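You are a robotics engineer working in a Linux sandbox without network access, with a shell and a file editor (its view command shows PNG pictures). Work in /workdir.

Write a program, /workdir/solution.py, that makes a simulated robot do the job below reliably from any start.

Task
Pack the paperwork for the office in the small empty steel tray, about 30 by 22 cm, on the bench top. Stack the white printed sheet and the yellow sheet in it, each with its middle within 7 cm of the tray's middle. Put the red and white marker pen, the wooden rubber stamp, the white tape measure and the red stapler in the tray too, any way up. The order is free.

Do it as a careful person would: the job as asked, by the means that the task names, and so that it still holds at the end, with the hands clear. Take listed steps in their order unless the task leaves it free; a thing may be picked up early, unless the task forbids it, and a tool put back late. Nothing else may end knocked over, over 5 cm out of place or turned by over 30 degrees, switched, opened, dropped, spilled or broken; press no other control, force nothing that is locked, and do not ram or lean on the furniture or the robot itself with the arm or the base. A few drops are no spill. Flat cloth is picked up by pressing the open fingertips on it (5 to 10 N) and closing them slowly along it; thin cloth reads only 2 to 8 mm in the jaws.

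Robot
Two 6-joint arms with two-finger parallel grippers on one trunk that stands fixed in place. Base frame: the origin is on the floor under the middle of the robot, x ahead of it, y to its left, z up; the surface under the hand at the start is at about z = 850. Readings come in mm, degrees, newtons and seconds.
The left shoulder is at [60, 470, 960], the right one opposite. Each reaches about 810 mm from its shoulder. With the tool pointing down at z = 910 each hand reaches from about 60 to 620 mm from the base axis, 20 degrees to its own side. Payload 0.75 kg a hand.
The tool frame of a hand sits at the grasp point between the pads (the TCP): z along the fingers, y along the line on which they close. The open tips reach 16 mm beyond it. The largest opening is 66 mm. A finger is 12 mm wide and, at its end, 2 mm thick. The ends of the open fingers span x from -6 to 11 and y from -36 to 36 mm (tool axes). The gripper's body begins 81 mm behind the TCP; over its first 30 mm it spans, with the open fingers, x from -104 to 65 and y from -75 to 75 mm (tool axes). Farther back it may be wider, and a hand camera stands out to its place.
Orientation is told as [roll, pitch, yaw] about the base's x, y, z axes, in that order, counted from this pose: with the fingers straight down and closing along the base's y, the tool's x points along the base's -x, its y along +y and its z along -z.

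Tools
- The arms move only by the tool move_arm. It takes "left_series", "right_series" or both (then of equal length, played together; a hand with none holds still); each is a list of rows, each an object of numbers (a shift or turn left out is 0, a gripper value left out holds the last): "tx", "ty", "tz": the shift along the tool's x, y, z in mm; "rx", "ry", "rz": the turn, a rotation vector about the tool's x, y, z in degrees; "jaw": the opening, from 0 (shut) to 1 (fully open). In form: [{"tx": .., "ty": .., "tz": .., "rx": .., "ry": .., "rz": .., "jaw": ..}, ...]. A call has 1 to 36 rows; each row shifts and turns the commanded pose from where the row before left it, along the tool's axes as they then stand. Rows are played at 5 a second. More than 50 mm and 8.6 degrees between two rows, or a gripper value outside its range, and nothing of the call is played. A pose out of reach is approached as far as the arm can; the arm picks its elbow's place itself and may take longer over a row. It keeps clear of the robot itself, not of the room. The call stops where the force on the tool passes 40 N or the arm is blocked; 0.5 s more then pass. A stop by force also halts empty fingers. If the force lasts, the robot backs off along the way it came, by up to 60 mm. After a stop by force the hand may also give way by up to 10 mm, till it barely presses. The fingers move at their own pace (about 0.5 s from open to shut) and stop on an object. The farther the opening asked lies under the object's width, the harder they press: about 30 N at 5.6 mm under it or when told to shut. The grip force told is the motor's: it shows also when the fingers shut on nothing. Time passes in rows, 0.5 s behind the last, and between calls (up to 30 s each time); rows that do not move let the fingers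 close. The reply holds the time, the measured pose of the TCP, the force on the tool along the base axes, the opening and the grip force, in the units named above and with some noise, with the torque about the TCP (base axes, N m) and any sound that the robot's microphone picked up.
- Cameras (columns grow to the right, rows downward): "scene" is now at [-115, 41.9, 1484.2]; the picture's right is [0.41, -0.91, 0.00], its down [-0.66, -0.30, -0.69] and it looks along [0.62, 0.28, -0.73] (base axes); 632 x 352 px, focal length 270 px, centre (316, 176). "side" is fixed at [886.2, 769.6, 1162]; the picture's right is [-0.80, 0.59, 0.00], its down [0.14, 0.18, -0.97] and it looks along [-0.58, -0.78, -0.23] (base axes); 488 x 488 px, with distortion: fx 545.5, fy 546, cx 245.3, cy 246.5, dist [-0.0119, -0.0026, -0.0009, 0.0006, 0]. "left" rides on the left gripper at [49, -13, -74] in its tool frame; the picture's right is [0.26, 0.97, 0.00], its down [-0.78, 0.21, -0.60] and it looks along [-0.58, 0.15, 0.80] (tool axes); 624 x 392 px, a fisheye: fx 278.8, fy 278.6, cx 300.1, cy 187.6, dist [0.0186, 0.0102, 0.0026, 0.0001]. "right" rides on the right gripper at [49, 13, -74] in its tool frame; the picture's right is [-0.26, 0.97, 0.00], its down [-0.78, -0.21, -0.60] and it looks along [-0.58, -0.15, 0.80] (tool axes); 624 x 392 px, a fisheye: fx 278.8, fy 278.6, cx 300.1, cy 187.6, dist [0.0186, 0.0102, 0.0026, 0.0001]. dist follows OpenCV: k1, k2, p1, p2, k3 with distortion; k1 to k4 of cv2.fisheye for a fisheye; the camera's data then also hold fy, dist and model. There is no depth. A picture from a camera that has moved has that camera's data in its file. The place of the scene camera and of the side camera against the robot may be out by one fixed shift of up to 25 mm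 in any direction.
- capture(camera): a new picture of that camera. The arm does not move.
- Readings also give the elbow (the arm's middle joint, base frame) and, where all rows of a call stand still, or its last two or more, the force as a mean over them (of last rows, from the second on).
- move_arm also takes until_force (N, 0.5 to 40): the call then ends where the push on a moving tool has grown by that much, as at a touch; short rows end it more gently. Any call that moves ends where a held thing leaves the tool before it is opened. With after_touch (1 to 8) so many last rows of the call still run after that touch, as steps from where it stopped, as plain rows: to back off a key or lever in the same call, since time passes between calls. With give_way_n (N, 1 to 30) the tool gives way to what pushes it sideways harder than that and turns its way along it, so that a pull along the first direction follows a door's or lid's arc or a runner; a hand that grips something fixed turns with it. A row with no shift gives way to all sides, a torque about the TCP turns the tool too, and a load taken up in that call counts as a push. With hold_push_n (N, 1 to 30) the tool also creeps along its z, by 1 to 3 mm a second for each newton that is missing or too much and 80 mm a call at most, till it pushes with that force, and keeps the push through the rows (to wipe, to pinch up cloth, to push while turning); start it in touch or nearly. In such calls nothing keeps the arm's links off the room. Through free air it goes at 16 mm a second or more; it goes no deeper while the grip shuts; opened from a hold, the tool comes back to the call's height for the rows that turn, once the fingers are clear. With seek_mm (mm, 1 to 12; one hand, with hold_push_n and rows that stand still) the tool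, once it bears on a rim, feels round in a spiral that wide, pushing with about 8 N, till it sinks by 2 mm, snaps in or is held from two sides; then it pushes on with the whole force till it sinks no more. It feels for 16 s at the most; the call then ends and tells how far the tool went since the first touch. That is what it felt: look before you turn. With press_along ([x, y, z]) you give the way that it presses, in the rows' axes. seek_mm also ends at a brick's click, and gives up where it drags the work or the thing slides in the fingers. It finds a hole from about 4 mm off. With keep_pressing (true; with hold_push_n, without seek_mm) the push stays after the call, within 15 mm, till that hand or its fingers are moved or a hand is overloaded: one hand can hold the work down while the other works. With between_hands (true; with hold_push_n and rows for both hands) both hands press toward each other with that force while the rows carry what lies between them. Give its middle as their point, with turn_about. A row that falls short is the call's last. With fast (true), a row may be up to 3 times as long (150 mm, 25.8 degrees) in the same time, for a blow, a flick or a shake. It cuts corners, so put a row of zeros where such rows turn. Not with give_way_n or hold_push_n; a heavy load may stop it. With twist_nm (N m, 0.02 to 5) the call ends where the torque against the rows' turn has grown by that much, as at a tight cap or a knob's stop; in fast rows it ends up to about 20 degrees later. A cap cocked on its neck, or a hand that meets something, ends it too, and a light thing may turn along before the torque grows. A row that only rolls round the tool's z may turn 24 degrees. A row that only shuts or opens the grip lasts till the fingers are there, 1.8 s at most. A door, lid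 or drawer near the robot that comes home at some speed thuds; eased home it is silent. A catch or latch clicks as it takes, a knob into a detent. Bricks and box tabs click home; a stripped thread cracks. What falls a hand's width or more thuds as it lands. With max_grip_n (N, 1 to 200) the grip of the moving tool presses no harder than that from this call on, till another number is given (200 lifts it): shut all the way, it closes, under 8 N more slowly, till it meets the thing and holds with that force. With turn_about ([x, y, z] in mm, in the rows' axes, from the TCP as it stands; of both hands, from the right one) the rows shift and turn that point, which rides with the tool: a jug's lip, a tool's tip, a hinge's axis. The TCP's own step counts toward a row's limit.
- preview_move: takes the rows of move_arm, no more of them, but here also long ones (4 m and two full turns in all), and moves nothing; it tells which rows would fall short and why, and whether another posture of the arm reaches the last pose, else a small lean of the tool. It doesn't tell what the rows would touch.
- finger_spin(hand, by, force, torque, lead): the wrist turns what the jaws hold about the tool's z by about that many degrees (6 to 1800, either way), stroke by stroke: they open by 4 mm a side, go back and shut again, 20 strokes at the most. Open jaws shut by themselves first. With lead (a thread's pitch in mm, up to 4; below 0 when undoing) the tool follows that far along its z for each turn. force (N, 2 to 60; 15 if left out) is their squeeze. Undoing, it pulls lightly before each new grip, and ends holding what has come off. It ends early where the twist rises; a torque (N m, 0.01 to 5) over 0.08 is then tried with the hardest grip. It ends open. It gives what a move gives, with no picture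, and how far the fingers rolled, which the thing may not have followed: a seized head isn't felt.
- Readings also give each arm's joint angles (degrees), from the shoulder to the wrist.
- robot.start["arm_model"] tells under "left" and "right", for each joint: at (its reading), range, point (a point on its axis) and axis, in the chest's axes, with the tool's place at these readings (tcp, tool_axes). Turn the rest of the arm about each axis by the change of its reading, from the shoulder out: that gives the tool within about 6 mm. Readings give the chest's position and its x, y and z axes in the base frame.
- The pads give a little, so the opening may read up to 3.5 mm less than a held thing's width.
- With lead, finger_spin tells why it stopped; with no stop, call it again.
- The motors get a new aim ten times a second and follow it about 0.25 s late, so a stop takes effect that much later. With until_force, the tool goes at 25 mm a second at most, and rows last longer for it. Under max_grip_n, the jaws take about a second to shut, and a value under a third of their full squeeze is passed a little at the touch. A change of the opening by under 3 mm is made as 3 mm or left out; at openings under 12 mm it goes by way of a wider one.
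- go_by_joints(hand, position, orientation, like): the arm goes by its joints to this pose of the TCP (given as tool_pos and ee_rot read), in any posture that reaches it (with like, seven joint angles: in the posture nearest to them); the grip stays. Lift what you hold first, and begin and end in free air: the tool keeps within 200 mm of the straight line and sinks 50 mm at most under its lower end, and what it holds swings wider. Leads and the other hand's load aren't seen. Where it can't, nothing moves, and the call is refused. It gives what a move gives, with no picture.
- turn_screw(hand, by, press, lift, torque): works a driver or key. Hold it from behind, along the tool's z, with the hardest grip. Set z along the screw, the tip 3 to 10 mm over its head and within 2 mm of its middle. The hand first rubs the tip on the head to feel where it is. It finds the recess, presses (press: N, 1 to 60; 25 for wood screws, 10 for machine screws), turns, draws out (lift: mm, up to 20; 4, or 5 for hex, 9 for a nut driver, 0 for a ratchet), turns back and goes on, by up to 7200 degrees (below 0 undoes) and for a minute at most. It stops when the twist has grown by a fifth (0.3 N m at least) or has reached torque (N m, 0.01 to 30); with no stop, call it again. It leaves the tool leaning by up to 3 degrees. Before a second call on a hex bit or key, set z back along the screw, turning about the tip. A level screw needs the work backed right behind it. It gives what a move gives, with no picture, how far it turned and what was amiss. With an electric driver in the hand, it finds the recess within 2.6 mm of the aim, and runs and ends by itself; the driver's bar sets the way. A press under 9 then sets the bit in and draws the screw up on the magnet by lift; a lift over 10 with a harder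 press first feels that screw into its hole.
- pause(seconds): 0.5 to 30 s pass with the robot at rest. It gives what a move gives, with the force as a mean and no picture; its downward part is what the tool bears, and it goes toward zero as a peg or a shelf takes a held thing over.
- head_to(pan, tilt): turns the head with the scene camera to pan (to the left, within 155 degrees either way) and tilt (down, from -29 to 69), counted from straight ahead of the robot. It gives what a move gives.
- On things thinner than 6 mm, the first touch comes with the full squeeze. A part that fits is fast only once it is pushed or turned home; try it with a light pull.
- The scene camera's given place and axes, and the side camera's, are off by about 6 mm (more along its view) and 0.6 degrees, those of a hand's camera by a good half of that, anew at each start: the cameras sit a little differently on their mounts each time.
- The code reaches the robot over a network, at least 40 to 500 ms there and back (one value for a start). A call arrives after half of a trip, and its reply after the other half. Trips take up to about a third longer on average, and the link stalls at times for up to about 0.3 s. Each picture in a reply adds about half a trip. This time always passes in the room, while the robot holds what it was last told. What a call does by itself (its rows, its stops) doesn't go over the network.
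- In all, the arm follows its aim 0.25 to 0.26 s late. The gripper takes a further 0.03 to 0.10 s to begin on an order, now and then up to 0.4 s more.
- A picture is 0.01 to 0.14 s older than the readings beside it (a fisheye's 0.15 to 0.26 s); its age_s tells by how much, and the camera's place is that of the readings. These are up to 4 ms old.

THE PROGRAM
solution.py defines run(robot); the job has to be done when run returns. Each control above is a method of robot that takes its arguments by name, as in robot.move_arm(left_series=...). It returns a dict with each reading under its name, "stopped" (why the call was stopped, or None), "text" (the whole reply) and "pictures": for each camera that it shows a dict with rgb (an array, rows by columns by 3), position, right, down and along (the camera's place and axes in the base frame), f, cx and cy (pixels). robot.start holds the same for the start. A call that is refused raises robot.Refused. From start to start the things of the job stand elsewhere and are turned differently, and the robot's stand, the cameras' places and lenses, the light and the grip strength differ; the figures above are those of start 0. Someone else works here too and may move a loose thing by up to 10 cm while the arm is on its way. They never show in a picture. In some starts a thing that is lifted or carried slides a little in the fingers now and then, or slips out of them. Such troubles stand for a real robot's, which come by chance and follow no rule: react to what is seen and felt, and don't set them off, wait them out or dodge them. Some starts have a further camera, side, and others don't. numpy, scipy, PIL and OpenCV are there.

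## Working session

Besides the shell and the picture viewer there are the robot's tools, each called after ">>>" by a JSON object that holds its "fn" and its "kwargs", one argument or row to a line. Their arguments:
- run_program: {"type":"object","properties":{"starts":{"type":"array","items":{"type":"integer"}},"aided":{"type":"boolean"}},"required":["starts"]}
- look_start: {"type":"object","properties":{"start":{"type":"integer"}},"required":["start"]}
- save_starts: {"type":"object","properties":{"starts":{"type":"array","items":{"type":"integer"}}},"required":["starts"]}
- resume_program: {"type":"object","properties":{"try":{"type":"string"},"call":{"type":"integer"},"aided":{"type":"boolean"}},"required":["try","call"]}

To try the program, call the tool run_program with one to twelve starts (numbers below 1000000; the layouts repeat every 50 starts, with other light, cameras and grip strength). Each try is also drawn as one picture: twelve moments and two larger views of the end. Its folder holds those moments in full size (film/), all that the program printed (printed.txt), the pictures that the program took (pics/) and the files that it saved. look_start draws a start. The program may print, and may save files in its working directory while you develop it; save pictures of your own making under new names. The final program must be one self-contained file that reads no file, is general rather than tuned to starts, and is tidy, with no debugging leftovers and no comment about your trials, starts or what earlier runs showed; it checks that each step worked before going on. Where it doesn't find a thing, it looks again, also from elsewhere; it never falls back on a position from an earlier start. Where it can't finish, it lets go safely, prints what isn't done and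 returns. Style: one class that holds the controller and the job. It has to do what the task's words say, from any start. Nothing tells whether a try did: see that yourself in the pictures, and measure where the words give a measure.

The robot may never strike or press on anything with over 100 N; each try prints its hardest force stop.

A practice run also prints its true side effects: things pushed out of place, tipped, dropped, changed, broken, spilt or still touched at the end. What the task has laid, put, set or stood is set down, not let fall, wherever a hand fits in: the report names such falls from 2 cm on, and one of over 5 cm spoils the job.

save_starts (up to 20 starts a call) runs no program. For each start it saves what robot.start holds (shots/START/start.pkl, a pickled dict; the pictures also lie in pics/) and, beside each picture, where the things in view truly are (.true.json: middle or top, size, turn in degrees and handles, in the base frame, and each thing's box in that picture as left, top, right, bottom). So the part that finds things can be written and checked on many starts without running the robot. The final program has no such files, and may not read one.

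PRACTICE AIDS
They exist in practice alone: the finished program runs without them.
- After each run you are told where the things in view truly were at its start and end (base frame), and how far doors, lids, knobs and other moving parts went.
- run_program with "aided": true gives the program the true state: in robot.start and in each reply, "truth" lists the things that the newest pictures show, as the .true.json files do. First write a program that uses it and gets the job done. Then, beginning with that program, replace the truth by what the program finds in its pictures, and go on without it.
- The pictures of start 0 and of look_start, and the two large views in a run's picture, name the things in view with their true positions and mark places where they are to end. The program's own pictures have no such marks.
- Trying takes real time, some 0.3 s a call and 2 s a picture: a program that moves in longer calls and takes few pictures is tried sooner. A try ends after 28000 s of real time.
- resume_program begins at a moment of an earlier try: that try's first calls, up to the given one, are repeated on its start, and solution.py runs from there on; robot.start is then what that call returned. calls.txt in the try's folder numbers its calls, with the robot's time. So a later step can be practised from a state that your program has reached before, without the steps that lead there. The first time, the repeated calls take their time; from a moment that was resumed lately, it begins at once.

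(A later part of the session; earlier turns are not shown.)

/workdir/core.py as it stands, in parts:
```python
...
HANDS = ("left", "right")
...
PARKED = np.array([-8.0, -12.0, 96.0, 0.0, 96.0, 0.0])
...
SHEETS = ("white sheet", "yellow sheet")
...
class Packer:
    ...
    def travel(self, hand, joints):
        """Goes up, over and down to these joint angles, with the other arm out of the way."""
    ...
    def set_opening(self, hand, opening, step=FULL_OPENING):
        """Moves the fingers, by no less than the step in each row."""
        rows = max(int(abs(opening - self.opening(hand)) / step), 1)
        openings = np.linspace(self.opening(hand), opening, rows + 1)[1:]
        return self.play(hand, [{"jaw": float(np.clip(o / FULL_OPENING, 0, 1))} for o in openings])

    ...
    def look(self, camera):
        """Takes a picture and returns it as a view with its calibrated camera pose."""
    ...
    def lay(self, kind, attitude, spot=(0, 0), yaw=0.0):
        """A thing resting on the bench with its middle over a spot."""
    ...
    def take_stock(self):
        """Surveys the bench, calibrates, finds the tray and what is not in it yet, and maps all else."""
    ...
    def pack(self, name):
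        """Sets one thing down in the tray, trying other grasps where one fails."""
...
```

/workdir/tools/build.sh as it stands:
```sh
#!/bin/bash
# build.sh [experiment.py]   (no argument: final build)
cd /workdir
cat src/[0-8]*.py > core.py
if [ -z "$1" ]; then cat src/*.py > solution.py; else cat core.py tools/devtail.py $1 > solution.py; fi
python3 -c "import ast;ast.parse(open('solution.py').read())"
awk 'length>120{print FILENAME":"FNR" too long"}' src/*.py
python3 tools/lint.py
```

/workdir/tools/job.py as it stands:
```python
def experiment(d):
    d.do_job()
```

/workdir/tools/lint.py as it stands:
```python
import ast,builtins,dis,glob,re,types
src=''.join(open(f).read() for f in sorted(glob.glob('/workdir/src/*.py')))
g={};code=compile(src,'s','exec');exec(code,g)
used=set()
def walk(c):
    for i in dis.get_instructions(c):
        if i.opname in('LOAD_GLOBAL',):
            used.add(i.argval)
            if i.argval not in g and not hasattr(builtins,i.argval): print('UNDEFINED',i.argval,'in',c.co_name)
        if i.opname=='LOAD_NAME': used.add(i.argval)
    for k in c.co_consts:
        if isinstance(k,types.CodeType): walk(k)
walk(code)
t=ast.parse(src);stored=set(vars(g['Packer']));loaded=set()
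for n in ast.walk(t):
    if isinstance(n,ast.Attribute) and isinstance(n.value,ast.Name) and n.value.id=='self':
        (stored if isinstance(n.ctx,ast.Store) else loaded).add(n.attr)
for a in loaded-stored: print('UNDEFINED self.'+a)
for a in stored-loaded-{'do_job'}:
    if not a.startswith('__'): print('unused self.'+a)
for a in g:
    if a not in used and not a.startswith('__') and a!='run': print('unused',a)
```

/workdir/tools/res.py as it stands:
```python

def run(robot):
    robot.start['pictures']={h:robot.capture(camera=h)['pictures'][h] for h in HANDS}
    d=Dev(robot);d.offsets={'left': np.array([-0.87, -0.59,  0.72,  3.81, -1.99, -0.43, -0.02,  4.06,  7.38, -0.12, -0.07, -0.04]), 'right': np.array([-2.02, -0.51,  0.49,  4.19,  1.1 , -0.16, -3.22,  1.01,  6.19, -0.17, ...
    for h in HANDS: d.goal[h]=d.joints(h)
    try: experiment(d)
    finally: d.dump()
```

```bash
cd /workdir; cat tools/lg.sh; tools/lg.sh 023_start18 170 | tail -n 110
```

```text
#!/bin/bash
# compact log
sed -E 's/ dq \[[^]]*\]//; s/\[ +/[/g; s/ +/ /g; s/\. /  /g; s/\.\]/]/g; s/ +/ /g; s/the force on the tool passed.*/FORCE/; s/ yaw None//; s/ tilt None//; s/ -> None//' /workdir/runs/$1/log.txt | grep -vE "calibrated|MOVED (mould of|concrete)" | cut -c1-${2:-170}
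[0 0s v-1] faults {'shift white sheet': (70, 20), 'shift stapler': (55, 0), 'drop tape measure': 0.2}
[63 88s v28] spot tray True [391 152] yaw 0 att 0 score 0.51 | truth d [1 2] z 872.0 yaw 0.0 tilt 0
[63 88s v28] spot white sheet True [362 -88] yaw 85 att 0 score 0.88 | truth d [2 2] z 850.0 open 1.0 top 851.0
[63 88s v28] spot yellow sheet True [360 392] yaw 97 att 0 score 0.88 | truth d [0 2] z 850.0 open 1.0 top 851.0
[63 88s v28] spot tape measure True [591 215] yaw 107 att 0 score 0.61 | truth d [2 3] z 883.0 yaw 106.0 tilt 1
[63 88s v28] spot marker True [560 -270] yaw 113 att 0 score 0.84 | truth d [0 2] z 859.0 yaw 114.0 tilt 0
[63 88s v28] spot stapler True [597 -115] yaw 22 att 0 score 0.81 | truth d [3 3] z 866.0 yaw 23.0 tilt 0
[63 88s v28] spot stamp True [369 -273] yaw 5 att 0 score 0.88 | truth d [2 2] z 889.0 yaw -176.0 tilt 0
[63 88s v28] tint sheet 0.88 0.0
[63 88s v28] tint sheet 0.88 0.78
[63 88s v28] PLAN white sheet left [25 0 0] 2.67 True [391 152] 91 2s
[68 130s v29] confirm white sheet True [362 -88] yaw 85 att 0 score 0.90 | truth d [2 2] z 850.0 open 1.0 top 851.0 shift [0 0] [0 0]
[68 130s v29] FAULT shift False
[70 135s v29] down True left at [345.3 -2.2 873 ] err [0.7 -0.9 6.2] [-0.7 -0.1 0 ] F [1.0, -4.0, 5.9] w 36.1 0.0
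 >> call 71 MOVED cube test sheet [360.0, -90.0, 850.0] -> [354.0, -79.0, 858.0]
[73 145s v29] held True left at [343.8 -1.7 868.3] err [-0.8 -0.6 2 ] [-0.1 -0.1 -0.1] F [-0.1, 0.5, -7.4] w 1.7 9.4
[74 148s v29] lifted True left at [345.2 -0.3 1027 ] err [0 0 0] [0 0 0] F [-2.9, 7.6, -8.7] w 1.7 9.2
[76 153s v30] check tray False [391 152] yaw 360 att 0 score 0.34 | truth d [1 1] z 872.0 yaw 0.0 tilt 0 shift [0 0] [-24 -16]
[79 158s v31] down True left at [376.7 149 871.5] err [0.9 0.4 1.8] [0.1 0.1 0 ] F [-1.5, 0.8, 6.0] w 1.7 8.7
[85 176s v32] tint print 0.7 0.0
[85 176s v32] spot white sheet True [426 167] yaw 357 att 0 score 0.00 | truth d [4 10] z 858.0 open 0.97 top 876.0
[85 176s v32] PLAN yellow sheet left [0 0 0] 0.0 True [391 152] -89 2s
[89 185s v33] confirm yellow sheet True [360 392] yaw 97 att 0 score 0.87 | truth d [0 2] z 850.0 open 1.0 top 851.0 shift [0 0] [0 0]
[91 189s v33] down True left at [362.1 391.7 867.4] err [-0.4 -0.6 0.4] [0.1 -0.1 -0.1] F [1.6, 0.0, 7.0] w 36.1 0.0
[94 201s v33] held True left at [365.8 392.1 870.2] err [3.5 -0.3 3.4] [0.2 -0.4 -0.4] F [-1.8, -0.1, -6.8] w 1.7 13.8
[95 204s v33] lifted True left at [363.7 393.1 1023.8] err [0 0 0] [0 0 0] F [0.2, -0.2, -9.0] w 1.7 12.9
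[99 214s v34] down True left at [390.3 148.9 871.4] err [-1 -0.6 1.4] [-0 0 -0.2] F [5.1, -6.1, 11.0] w 1.7 13.8
 >> call 100 MOVED cube test sheet [423.0, 157.0, 856.0] -> [439.0, 159.0, 863.0]
 >> call 102 MOVED cube test sheet [441.0, 159.0, 865.0] -> [429.0, 164.0, 857.0]
[105 225s v35] tint dye 0.66 0.92
[105 225s v35] spot yellow sheet True [410 151] yaw 13 att 0 score 0.00 | truth d [15 2] z 876.0 open 0.91 top 907.0
[105 225s v35] PLAN tape measure left [-15 0 0] 1.77 True [461 194] -1 4s
[109 233s v36] confirm tape measure True [591 214] yaw 103 att 0 score 0.65 | truth d [2 2] z 883.0 yaw 106.0 tilt 1 shift [0 -1.5] [0 0]
[111 236s v36] down True left at [591.4 212.9 908.5] err [0.4 0.5 -1 ] [0.1 0 -0.1] F [19.2, -7.5, -0.2] w 66.1 0.0
[114 240s v37] held True left at [590.7 212.9 907.9] err [-0.3 0.5 -1.6] [0.1 0 -0.3] F [-0.3, 0.3, -2.0] w 31.9 28.3
[115 242s v37] lifted True left at [569.4 223.1 969.4] err [0 0 0] [0 0 0] F [-1.0, 0.0, -12.1] w 31.9 28.2
[117 245s v37] FAULT dropped False left at [566.8 219.6 982.3] err [2.8 0.3 6.6] [-0.6 -1.6 0.3] F [23.3, -8.4, 1.8] w 0.0 22.4
[117 245s v37] delivered False left at [566.8 219.6 982.3] err [2.8 0.3 6.6] [-0.6 -1.6 0.3] F [23.3, -8.4, 1.8] w 0.0 22.4
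[128 268s v40] spot tape measure True [613 229] yaw 85 att 90 score 0.66 | truth d [-1 1] z 880.0 yaw 90.0 tilt 60
[128 268s v40] NOPLAN tape measure
[128 268s v40] PLAN marker right [25 0 0] 0.69 True [307 138] -23 3s
[133 291s v41] confirm marker True [562 -272] yaw 113 att 0 score 0.76 | truth d [2 0] z 859.0 yaw 114.0 tilt 0 shift [1.5 -1.5] [0 0]
[135 294s v41] down True right at [564.1 -276.1 869.8] err [0.9 -0.6 1 ] [-0 -0.4 0.2] F [4.2, 0.3, 5.4] w 47.0 0.0
[138 297s v42] held True right at [563.4 -276.6 866.6] err [0.2 -1.1 -2.2] [0.1 -0.2 -0 ] F [3.9, 0.2, 5.0] w 15.7 28.2
[139 299s v42] lifted True right at [561.8 -275.1 933.7] err [0 0 0] [0 0 0] F [1.0, 0.0, -8.4] w 15.7 28.4
 >> call 142 MOVED delivery note [394.0, 149.0, 876.0] -> [386.0, 147.0, 892.0]
[143 308s v43] down True right at [305.3 132.8 871.8] err [-1.8 -0.4 0 ] [-0 -0.1 0 ] F [3.6, 6.1, 5.5] w 15.7 28.7
[147 312s v44] confirm marker True [306 139] yaw 90 att 0 score 0.69 | truth d [2 2] z 863.0 yaw 90.0 tilt 1 shift [-1.5 1.5] [-2 2]
[147 312s v44] PLAN stapler right [35 0 0] 1.36 True [391 124] 23 3s
[154 331s v45] confirm stapler True [597 -116] yaw 22 att 0 score 0.82 | truth d [3 2] z 866.0 yaw 23.0 tilt 0 shift [0 -1.5] [-2 -2]
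[154 331s v45] FAULT shift False
[156 336s v45] down True right at [647.4 -96.1 888.2] err [-0.5 -0.7 -4.9] [0.3 0.3 -0.2] F [4.6, 3.4, 4.8] w 65.5 0.0
[159 338s v46] off centre 60 False
[159 338s v46] held False right at [647.7 -96.8 886.5] err [-0.2 -1.4 -6.5] [0.2 0.3 -0.5] F [-6.3, -3.7, 3.3] w 32.8 28.4
[170 359s v49] spot stapler True [597 -117] yaw 21 att 0 score 0.82 | truth d [3 3] z 866.0 yaw 21.0 tilt 0
[170 359s v49] PLAN stapler right [-35 0 0] 1.36 True [391 124] 24 4s
[174 373s v50] confirm stapler True [597 -116] yaw 21 att 0 score 0.80 | truth d [3 4] z 866.0 yaw 21.0 tilt 0 shift [0 1.5] [0 2]
[176 376s v50] down True right at [601.4 -115.6 895.3] err [0.5 -1.6 -0.7] [0.3 0 -0.6] F [2.5, 1.6, 4.8] w 63.0 0.0
[179 379s v51] off centre 20 True
[179 379s v51] held True right at [600.1 -115.6 892.1] err [-0.8 -1.6 -3.8] [-0.1 -0.1 -0.2] F [1.6, 1.8, 5.8] w 32.8 28.6
[180 381s v51] lifted True right at [599.9 -115.8 949.8] err [0 0 0] [0 0 0] F [-0.1, 0.9, -11.2] w 32.8 28.4
 >> call 180 MOVED cube test sheet [432.0, 165.0, 858.0] -> [421.0, 175.0, 858.0]
 >> call 180 MOVED delivery note [387.0, 149.0, 896.0] -> [362.0, 185.0, 891.0]
 >> call 180 MOVED marker pen [304.0, 137.0, 863.0] -> [286.0, 137.0, 864.0] yaw 90.0 -> 91.0 tilt 104
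[182 385s v52] check tray False [391 154] yaw 360 att 0 score 0.19 | truth d [1 2] z 872.0 yaw 0.0 tilt 0 shift [0 1.5] [-24 4]
 >> call 184 MOVED cube test sheet [418.0, 181.0, 858.0] -> [411.0, 182.0, 858.0]
 >> call 184 MOVED delivery note [366.0, 187.0, 887.0] -> [359.0, 186.0, 881.0]
[185 389s v53] down True right at [393.5 127.1 899.3] err [-0.6 0.2 0.4] [-0.2 0.1 0.1] F [9.0, 19.4, 2.2] w 32.8 28.4
[189 394s v54] confirm stapler True [396 123] yaw 48 att 0 score 0.81 | truth d [7 1] z 872.0 yaw 46.0 tilt 7 shift [4.5 -1.5] [4 0]
[189 394s v54] PLAN stamp right [-40 0 0] 1.78 True [461 96] 25 4s
[195 407s v55] confirm stamp True [369 -274] yaw 9 att 0 score 0.83 | truth d [2 0] z 889.0 yaw -176.0 tilt 0 shift [0 -1.5] [0 0]
[197 411s v55] down True right at [369.6 -276.1 915.1] err [1.5 -0.7 -0.4] [-0.2 -0.3 -0 ] F [0.8, -1.9, 3.3] w 61.0 0.0
[200 413s v56] held True right at [369.8 -277.3 913.6] err [1.6 -1.8 -1.8] [-0.4 -0 -0.1] F [-2.3, -0.4, 0.1] w 28.3 29.0
[201 416s v56] lifted True right at [369 -272.6 986.2] err [0 0 0] [0 0 0] F [2.0, 1.1, -9.7] w 28.3 29.0
[203 420s v57] check tray False [396 156] yaw 360 att 0 score 0.23 | truth d [6 6] z 872.0 yaw 0.0 tilt 0 shift [4.5 4.5] [4 6]
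[206 424s v58] down True right at [460.7 97.1 918 ] err [-0.2 2 -0.4] [0 0.1 0.2] F [2.2, 3.3, 6.2] w 28.3 28.8
[210 429s v59] confirm stamp True [464 107] yaw 27 att 0 score 0.73 | truth d [6 11] z 893.0 yaw -155.0 tilt 0 shift [3 10.5] [2 10]
[275 520s v88] spot tray True [390 154] yaw 360 att 0 score 0.43 | truth d [0 3] z 872.0 yaw 0.0 tilt 0
[275 520s v88] spot tape measure True [612 229] yaw 92 att 90 score 0.56 | truth d [-2 1] z 880.0 yaw 90.0 tilt 60
[275 520s v88] NOPLAN tape measure
```

View /workdir/runs/023_start18/film.png

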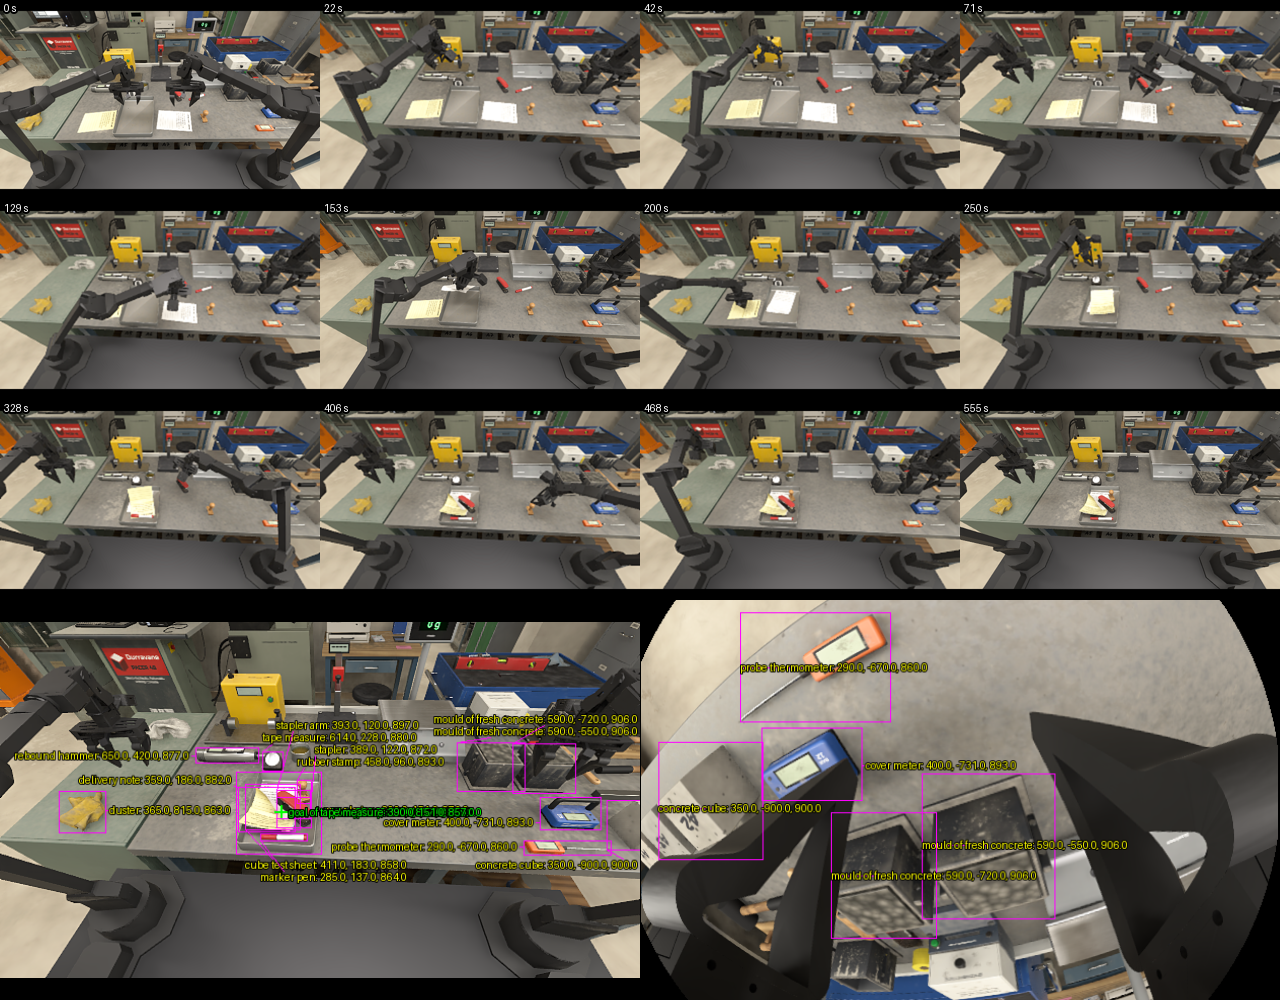

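```bash
cd /workdir && tools/lg.sh 023_start16 150 | grep -E "FAULT|PLAN|False|spot|!!" | tail -n 32; echo; tools/lg.sh 023_start19 150 | grep -E "FAULT|PLAN|False|spot|!!|MOVED" | tail -n 34
```

```text
[63 93s v28] spot tray True [440 149] yaw 360 att 0 score 0.59 | truth d [0 -1] z 872.0 yaw 0.0 tilt 0
[63 93s v28] spot white sheet True [410 -92] yaw 85 att 0 score 0.91 | truth d [0 -2] z 850.0 open 1.0 top 851.0
[63 93s v28] spot yellow sheet True [410 390] yaw 97 att 0 score 0.90 | truth d [0 0] z 850.0 open 1.0 top 851.0
[63 93s v28] spot tape measure True [618 380] yaw 220 att 0 score 0.65 | truth d [1 1] z 883.0 yaw -139.0 tilt 1
[63 93s v28] spot marker True [513 -328] yaw 21 att 0 score 0.89 | truth d [-1 0] z 859.0 yaw 21.0 tilt 0
[63 93s v28] spot stapler True [602 -7] yaw 173 att 0 score 0.79 | truth d [-2 -2] z 866.0 yaw 172.0 tilt 0
[63 93s v28] spot stamp True [404 -277] yaw 62 att 0 score 0.88 | truth d [-1 -2] z 889.0 yaw 61.0 tilt 0
[63 93s v28] PLAN white sheet left [35 0 0] 4.8 True [440 157] 275 2s
[85 176s v31] spot white sheet True [436 143] yaw 19 att 0 score 0.00 | truth d [-6 -9] z 861.0 open 0.88 top 882.0
[85 176s v31] PLAN yellow sheet left [0 0 0] 0.0 True [440 149] 267 2s
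[97 207s v32] FAULT dropped False left at [418.2 334.1 1022.7] err [-0.7 0.5 0 ] [0.1 0.3 -0.2] F [-1.9, 0.5, -1.3] w 0.0 18.5
[97 207s v32] delivered False left at [418.2 334.1 1022.7] err [-0.7 0.5 0 ] [0.1 0.3 -0.2] F [-1.9, 0.5, -1.3] w 0.0 18.5
[106 229s v35] spot yellow sheet True [420 368] yaw 88 att 0 score 0.77 | truth d [0 10] z 852.0 open 0.93 top 866.0
[106 229s v35] PLAN yellow sheet left [0 0 0] 0.0 True [440 149] 275 3s
[126 278s v38] spot yellow sheet True [430 144] yaw 7 att 0 score 0.00 | truth d [7 -23] z 880.0 open 0.64 top 930.0
[126 278s v38] PLAN tape measure left [-5 0 0] 0.03 True [510 177] 334 4s
[138 302s v40] FAULT dropped False left at [578.6 329.3 966.5] err [-0.5 -1 1.5] [-0.2 -0.5 -0.3] F [6.0, -0.8, -6.2] w 0.0 18.7
[138 302s v40] delivered False left at [578.6 329.3 966.5] err [-0.5 -1 1.5] [-0.2 -0.5 -0.3] F [6.0, -0.8, -6.2] w 0.0 18.7
[149 325s v43] spot tape measure True [580 330] yaw 215 att 0 score 0.74 | truth d [0 0] z 883.0 yaw -144.0 tilt 1
[149 325s v43] PLAN tape measure left [0 0 0] 0.0 True [510 177] 340 4s
[167 366s v47] PLAN marker right [-25 0 0] 0.69 True [370 107] 384 3s
[186 402s v51] PLAN stapler right [-40 24 0] 7.64 True [384 177] 412 4s
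[200 429s v54] check tray False [440 149] yaw 0 att 0 score 0.24 | truth d [0 -1] z 872.0 yaw 0.0 tilt 0 shift [0 0] [0 0]
[207 440s v56] PLAN stamp right [-35 0 0] 1.36 True [454 93] 388 3s

[63 90s v28] spot tray True [392 196] yaw 359 att 0 score 0.52 | truth d [2 -4] z 872.0 yaw 0.0 tilt 0
[63 90s v28] spot white sheet True [365 435] yaw 96 att 0 score 0.87 | truth d [5 475] z 850.0 open 1.0 top 851.0
[63 90s v28] spot yellow sheet True [360 -44] yaw 84 att 0 score 0.87 | truth d [0 -484] z 850.0 open 1.0 top 851.0
[63 90s v28] spot tape measure True [591 262] yaw 63 att 0 score 0.59 | truth d [3 -7] z 883.0 yaw 64.0 tilt 1
[63 90s v28] spot marker True [498 -270] yaw 18 att 0 score 0.87 | truth d [-3 -2] z 859.0 yaw 18.0 tilt 0
[63 90s v28] spot stapler True [639 -6] yaw 188 att 0 score 0.80 | truth d [-2 -6] z 866.0 yaw -173.0 tilt 0
[63 90s v28] spot stamp True [329 -347] yaw 117 att 0 score 0.86 | truth d [-3 -1] z 889.0 yaw 116.0 tilt 0
[63 90s v28] PLAN white sheet left [10 0 0] 0.41 True [392 196] 447 2s
[84 168s v31] spot white sheet True [392 203] yaw 357 att 0 score 0.00 | truth d [9 -3] z 865.0 open 0.96 top 884.0
[84 168s v31] PLAN yellow sheet left [0 0 0] 0.0 True [392 196] 271 3s
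[96 201s v32] FAULT dropped False left at [384.7 295.6 1020.9] err [2.7 1.8 -2.9] [0 0.1 0.2] F [-11.4, 7.5, -7.4] w 0.0 19.4
[96 201s v32] delivered False left at [384.7 295.6 1020.9] err [2.7 1.8 -2.9] [0 0.1 0.2] F [-11.4, 7.5, -7.4] w 0.0 19.4
[105 221s v35] spot yellow sheet True [390 416] yaw 55 att 0 score 0.63 | truth d [10 3] z 861.0 open 0.9 top 899.0
[105 221s v35] PLAN yellow sheet left [0 0 0] 0.0 True [392 196] 312 2s
 >> call 110 MOVED delivery note [380.0, 413.0, 861.0] -> [379.0, 428.0, 852.0]
 >> call 112 MOVED delivery note [378.0, 428.0, 852.0] -> [375.0, 422.0, 856.0]
 >> call 117 MOVED cube test sheet [383.0, 206.0, 865.0] -> [373.0, 204.0, 858.0]
 >> call 120 MOVED cube test sheet [372.0, 201.0, 865.0] -> [356.0, 203.0, 866.0]
[125 270s v38] spot yellow sheet True [400 202] yaw 9 att 0 score 0.00 | truth d [10 -14] z 872.0 open 0.88 top 894.0
[125 270s v38] PLAN tape measure left [15 0 0] 2.32 True [462 223] 341 3s
[129 277s v39] FAULT shift False
[131 281s v39] down False left at [570.4 270.8 931 ] err [4.7 -0.7 22.9] [-0.6 -2.8 0.4] F [20.7, -10.7, 28.5] w 65.9 0.0
[131 281s v39] held False left at [570.4 270.8 931 ] err [4.7 -0.7 22.9] [-0.6 -2.8 0.4] F [20.7, -10.7, 28.5] w 65.9 0.0
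[140 297s v42] spot tape measure True [586 265] yaw 65 att 0 score 0.60 | truth d [3 -6] z 883.0 yaw 63.0 tilt 1
[140 297s v42] PLAN tape measure left [-10 0 0] 2.74 True [462 223] 340 3s
[158 330s v46] PLAN marker right [-30 0 0] 2.25 True [308 169] 432 3s
[163 341s v47] FAULT shift False
[177 364s v50] confirm marker False [308 157] yaw 94 att 0 score 0.36 | truth d [5 20] z 886.0 yaw 95.0 tilt 30 shift [0 -12] [-2 -14]
[186 386s v53] spot marker False [300 133] yaw 93 att 0 score 0.39 | truth d [-3 -4] z 886.0 yaw 95.0 tilt 30
[186 386s v53] PLAN stapler right [-60 0 0] 4.86 True [392 224] 397 3s
[205 426s v57] PLAN stamp right [-30 0 0] 1.0 True [363 126] 423 3s
 >> call 220 MOVED marker pen [302.0, 138.0, 886.0] -> [296.0, 145.0, 884.0] yaw 97.0 -> 101.0 tilt 30
```

```bash
cd /workdir; ls -t exp | head; cat tools/reslog.py | cut -c1-250; f=$(ls -t exp/*.py | head -1); echo $f; cat $f | cut -c1-200
```

```text
x3.py
x2.py
faults.py
"""reslog.py RUN -> tools/res.py: resume header that takes the calibration from the log and looks anew"""
import sys,re
l=[x for x in open(f'/workdir/runs/{sys.argv[1]}/log.txt') if 'calibrated' in x][0]
o=l[l.index('{'):].strip().replace('array','np.array')
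open('/workdir/tools/res.py','w').write(f'''
def run(robot):
    robot.start['pictures']={{h:robot.capture(camera=h)['pictures'][h] for h in HANDS}}
    d=Dev(robot);d.offsets={o}
    for h in HANDS: d.goal[h]=d.joints(h)
    try: experiment(d)
    finally: d.dump()
''')
exp/x3.py
def experiment(d):
    d.front=230
    d.things['tray']=d.lay('tray',(0,0),(392,196),0)
    d.things['white sheet']=d.lay('sheet',(0,0),(380,200),0)
    d.things['tape measure']=d.lay('tape measure',(0,0),(592,264),62)
    for near in ((384,293),(418,340),(390,200)):
        near=np.array(near,float);d.spot_in('yellow sheet',d.look_around(near),near,170)
    d.travel('left',PARKED);d.look('scene')
    d.things['yellow sheet']=d.lay('sheet',(0,0),(420,330),150)
    p=d.plan('yellow sheet',[]);d.approach(p,True);d.transfer(p)
```

```bash
cd /workdir && cat > exp/x4.py <<'E'
def experiment(d):
    d.front=300
    d.things['tray']=d.lay('tray',(0,0),(440,149),0)
    for n in SHEETS: d.things[n]=d.lay('sheet',(0,0),(440,149),0)
    for h in HANDS: d.set_opening(h,66)
    d.take_stock()
    d.pack('tape measure')
    d.travel('left',PARKED);d.look('scene')
E
python3 tools/reslog.py 015_start16 && tools/build.sh "tools/res.py exp/x4.py"
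```

```text
(no output)
```

>>> {"fn": "resume_program", "kwargs": {
  "try": "015_start16",
  "call": 141,
  "aided": true
}}

```text
start 16: the program ran to its end; ended at 472 s after 90 calls; force stops 0; side effects: none; picture: runs/024_start16/film.png
truly, at the start (base frame, mm): cube test sheet middle [410.0, -90.0, 850.0], its own corners [[493.0, 8.0, 850.0], [345.0, 21.0, 850.0], [327.0, -188.0, 850.0], [475.0, -201.0, 850.0]], 100% lying open; sample tray middle [440.0, 150.0, 872.0], turned 0.0 degrees; delivery note middle [410.0, 390.0, 850.0], its own corners [[471.0, 503.0, 850.0], [324.0, 485.0, 850.0], [349.0, 277.0, 850.0], [496.0, 295.0, 850.0]], 100% lying open; marker pen middle [514.0, -328.0, 859.0], turned 21.0 degrees; rubber stamp middle [405.0, -275.0, 889.0], turned 61.0 degrees; stapler middle [604.0, -5.0, 866.0], turned 172.0 degrees; tape measure middle [617.0, 379.0, 883.0], turned -139.0 degrees; rebound hammer plunger middle [700.0, 267.0, 875.0], slid to -0.0 (shut 0.0, open 60.0); stapler arm middle [603.0, -5.0, 891.0], turned to -0.0 degrees (shut 0.0, open 9.0); rebound hammer middle [700.0, 420.0, 877.0], turned -90.0 degrees; mould oil pot middle [730.0, 130.0, 872.0], turned -90.0 degrees
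truly, at the end (base frame, mm): cube test sheet middle [426.0, 168.0, 857.0], its own corners [[537.0, 105.0, 854.0], [517.0, 252.0, 855.0], [319.0, 234.0, 854.0], [329.0, 86.0, 854.0]], 100% lying open; sample tray middle [440.0, 150.0, 872.0], turned 0.0 degrees; delivery note middle [444.0, 145.0, 871.0], its own corners [[510.0, 64.0, 861.0], [530.0, 210.0, 855.0], [381.0, 210.0, 932.0], [355.0, 84.0, 863.0]], 70% lying open; marker pen middle [514.0, -328.0, 859.0], turned 21.0 degrees; rubber stamp middle [405.0, -275.0, 889.0], turned 61.0 degrees; stapler middle [604.0, -5.0, 866.0], turned 172.0 degrees; tape measure middle [511.0, 161.0, 870.0], turned -163.0 degrees; probe thermometer middle [340.0, -670.0, 860.0], turned -90.0 degrees; cover meter middle [450.0, -731.0, 893.0], turned -90.0 degrees; mould of fresh concrete middle [640.0, -550.0, 906.0], turned -90.0 degrees; duster middle [415.0, 815.0, 863.0], its own corners [[477.0, 887.0, 852.0], [487.0, 812.0, 856.0], [332.0, 773.0, 851.0], [366.0, 868.0, 851.0]], 36% lying open; mould of fresh concrete middle [640.0, -720.0, 906.0], turned -90.0 degrees; rebound hammer middle [700.0, 420.0, 877.0], turned -90.0 degrees; concrete cube middle [400.0, -900.0, 900.0], turned -90.0 degrees; bench scale tare button middle [744.0, -410.0, 914.0], slid to -0.0 (shut 0.0, open 2.0)
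truly, parts that move: rebound hammer plunger slides from 0 (shut) to 60 (open) mm: -0 at the start, -0 to -0 on the way, -0 at the end; stapler arm turns from 0 (shut) to 9 (open) degrees: -0 at the start, -0 to -0 on the way, -0 at the end; bench scale tare button slides from 0 (shut) to 2 (open) mm: -0 at the start, -0 to -0 on the way, -0 at the end; ultrasonic pulse tester sliding probe slides from 0 (shut) to 46 (open) mm: 0 at the start, 0 to 0 on the way, 0 at the end; ultrasonic pulse tester power switch turns from 0 (shut) to 60 (open) degrees: 0 at the start, 0 to 0 on the way, 0 at the end; ultrasonic pulse tester pulse button slides from 0 (shut) to 4 (open) mm: -0 at the start, -0 to -0 on the way, -0 at the end; tag printer print button slides from 0 (shut) to 4 (open) mm: -0 at the start, -0 to -0 on the way, -0 at the end; tag printer lid turns from 0 (shut) to 85 (open) degrees: -0 at the start, -0 to -0 on the way, -0 at the end
```

```bash
cd /workdir; tools/lg.sh 024_start16 170 | tail -n 22
```

```text
[65 404s v28] spot tray True [440 148] yaw 360 att 0 score 0.56 | truth d [0 -2] z 872.0 yaw 0.0 tilt 0
[65 404s v28] spot tape measure True [546 374] yaw 212 att 90 score 0.70 | truth d [-2 1] z 866.0 yaw -148.0 tilt 90
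[65 404s v28] spot marker True [513 -328] yaw 21 att 0 score 0.90 | truth d [-1 0] z 859.0 yaw 21.0 tilt 0
[65 404s v28] spot stapler True [602 -7] yaw 173 att 0 score 0.80 | truth d [-2 -2] z 866.0 yaw 172.0 tilt 0
[65 404s v28] spot stamp True [404 -276] yaw 60 att 0 score 0.89 | truth d [-1 -1] z 889.0 yaw 61.0 tilt 0
[65 404s v28] PLAN tape measure left [-20 0 0] 34.84 True [510 162] 342 2s
[70 443s v29] confirm tape measure True [546 377] yaw 215 att 90 score 0.62 | truth d [-2 4] z 866.0 yaw -148.0 tilt 90 shift [0 3] [0 4]
[72 447s v29] down True left at [524.1 409.9 878.1] err [0.7 0.2 4 ] [0.2 -0.2 0.1] F [1.8, 0.2, 5.4] w 66.0 0.0
 >> call 72 MOVED tape measure [548.0, 373.0, 866.0] -> [557.0, 365.0, 866.0] yaw -148.0 -> -144.0 tilt 90
[76 452s v30] held True left at [547.6 378 879.3] err [1.4 1.1 5.3] [-0 -0.3 0.4] F [-12.3, 2.2, 0.4] w 65.2 23.0
[77 455s v30] lifted True left at [537 389.4 939.2] err [0 0 0] [0 0 0] F [9.6, 0.0, -6.1] w 65.2 23.7
[79 458s v31] check tray False [437 134] yaw 358 att 0 score 0.10 | truth d [-3 -16] z 872.0 yaw 0.0 tilt 0 shift [-3 -13.5] [14 -16]
[82 463s v32] down True left at [506.5 177 883.7] err [0.9 -1.9 6.7] [-0.4 -0.4 0 ] F [1.5, -1.6, 6.4] w 65.1 23.6
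[86 468s v33] confirm tape measure True [512 162] yaw 197 att 90 score 0.69 | truth d [1 1] z 870.0 yaw -163.0 tilt 90 shift [1.5 0 ] [2 0]
```

```bash
cd /workdir; tools/build.sh tools/job.py; cat tools/ev.sh
```

```text
#!/bin/bash
# events of runs
for r in "$@"; do r=$(basename $r); echo "== $r"; /workdir/tools/lg.sh $r 150 | sed -E 's/\.0([],])/\1/g; s/ (>>|!!) call/ */; s/MOVED //; s/move_arm \{.stopped.: .//; s/; the commanded.*//' | grep -E "^ \*|False|haul|NOPLAN|TRAY|^\[[0-9]{3}.* spot|^\[[7-9][0-9] .* spot" | grep -vE "^ \* [0-9]+ (cube|deliv)" | head -${N:-12}; done
```

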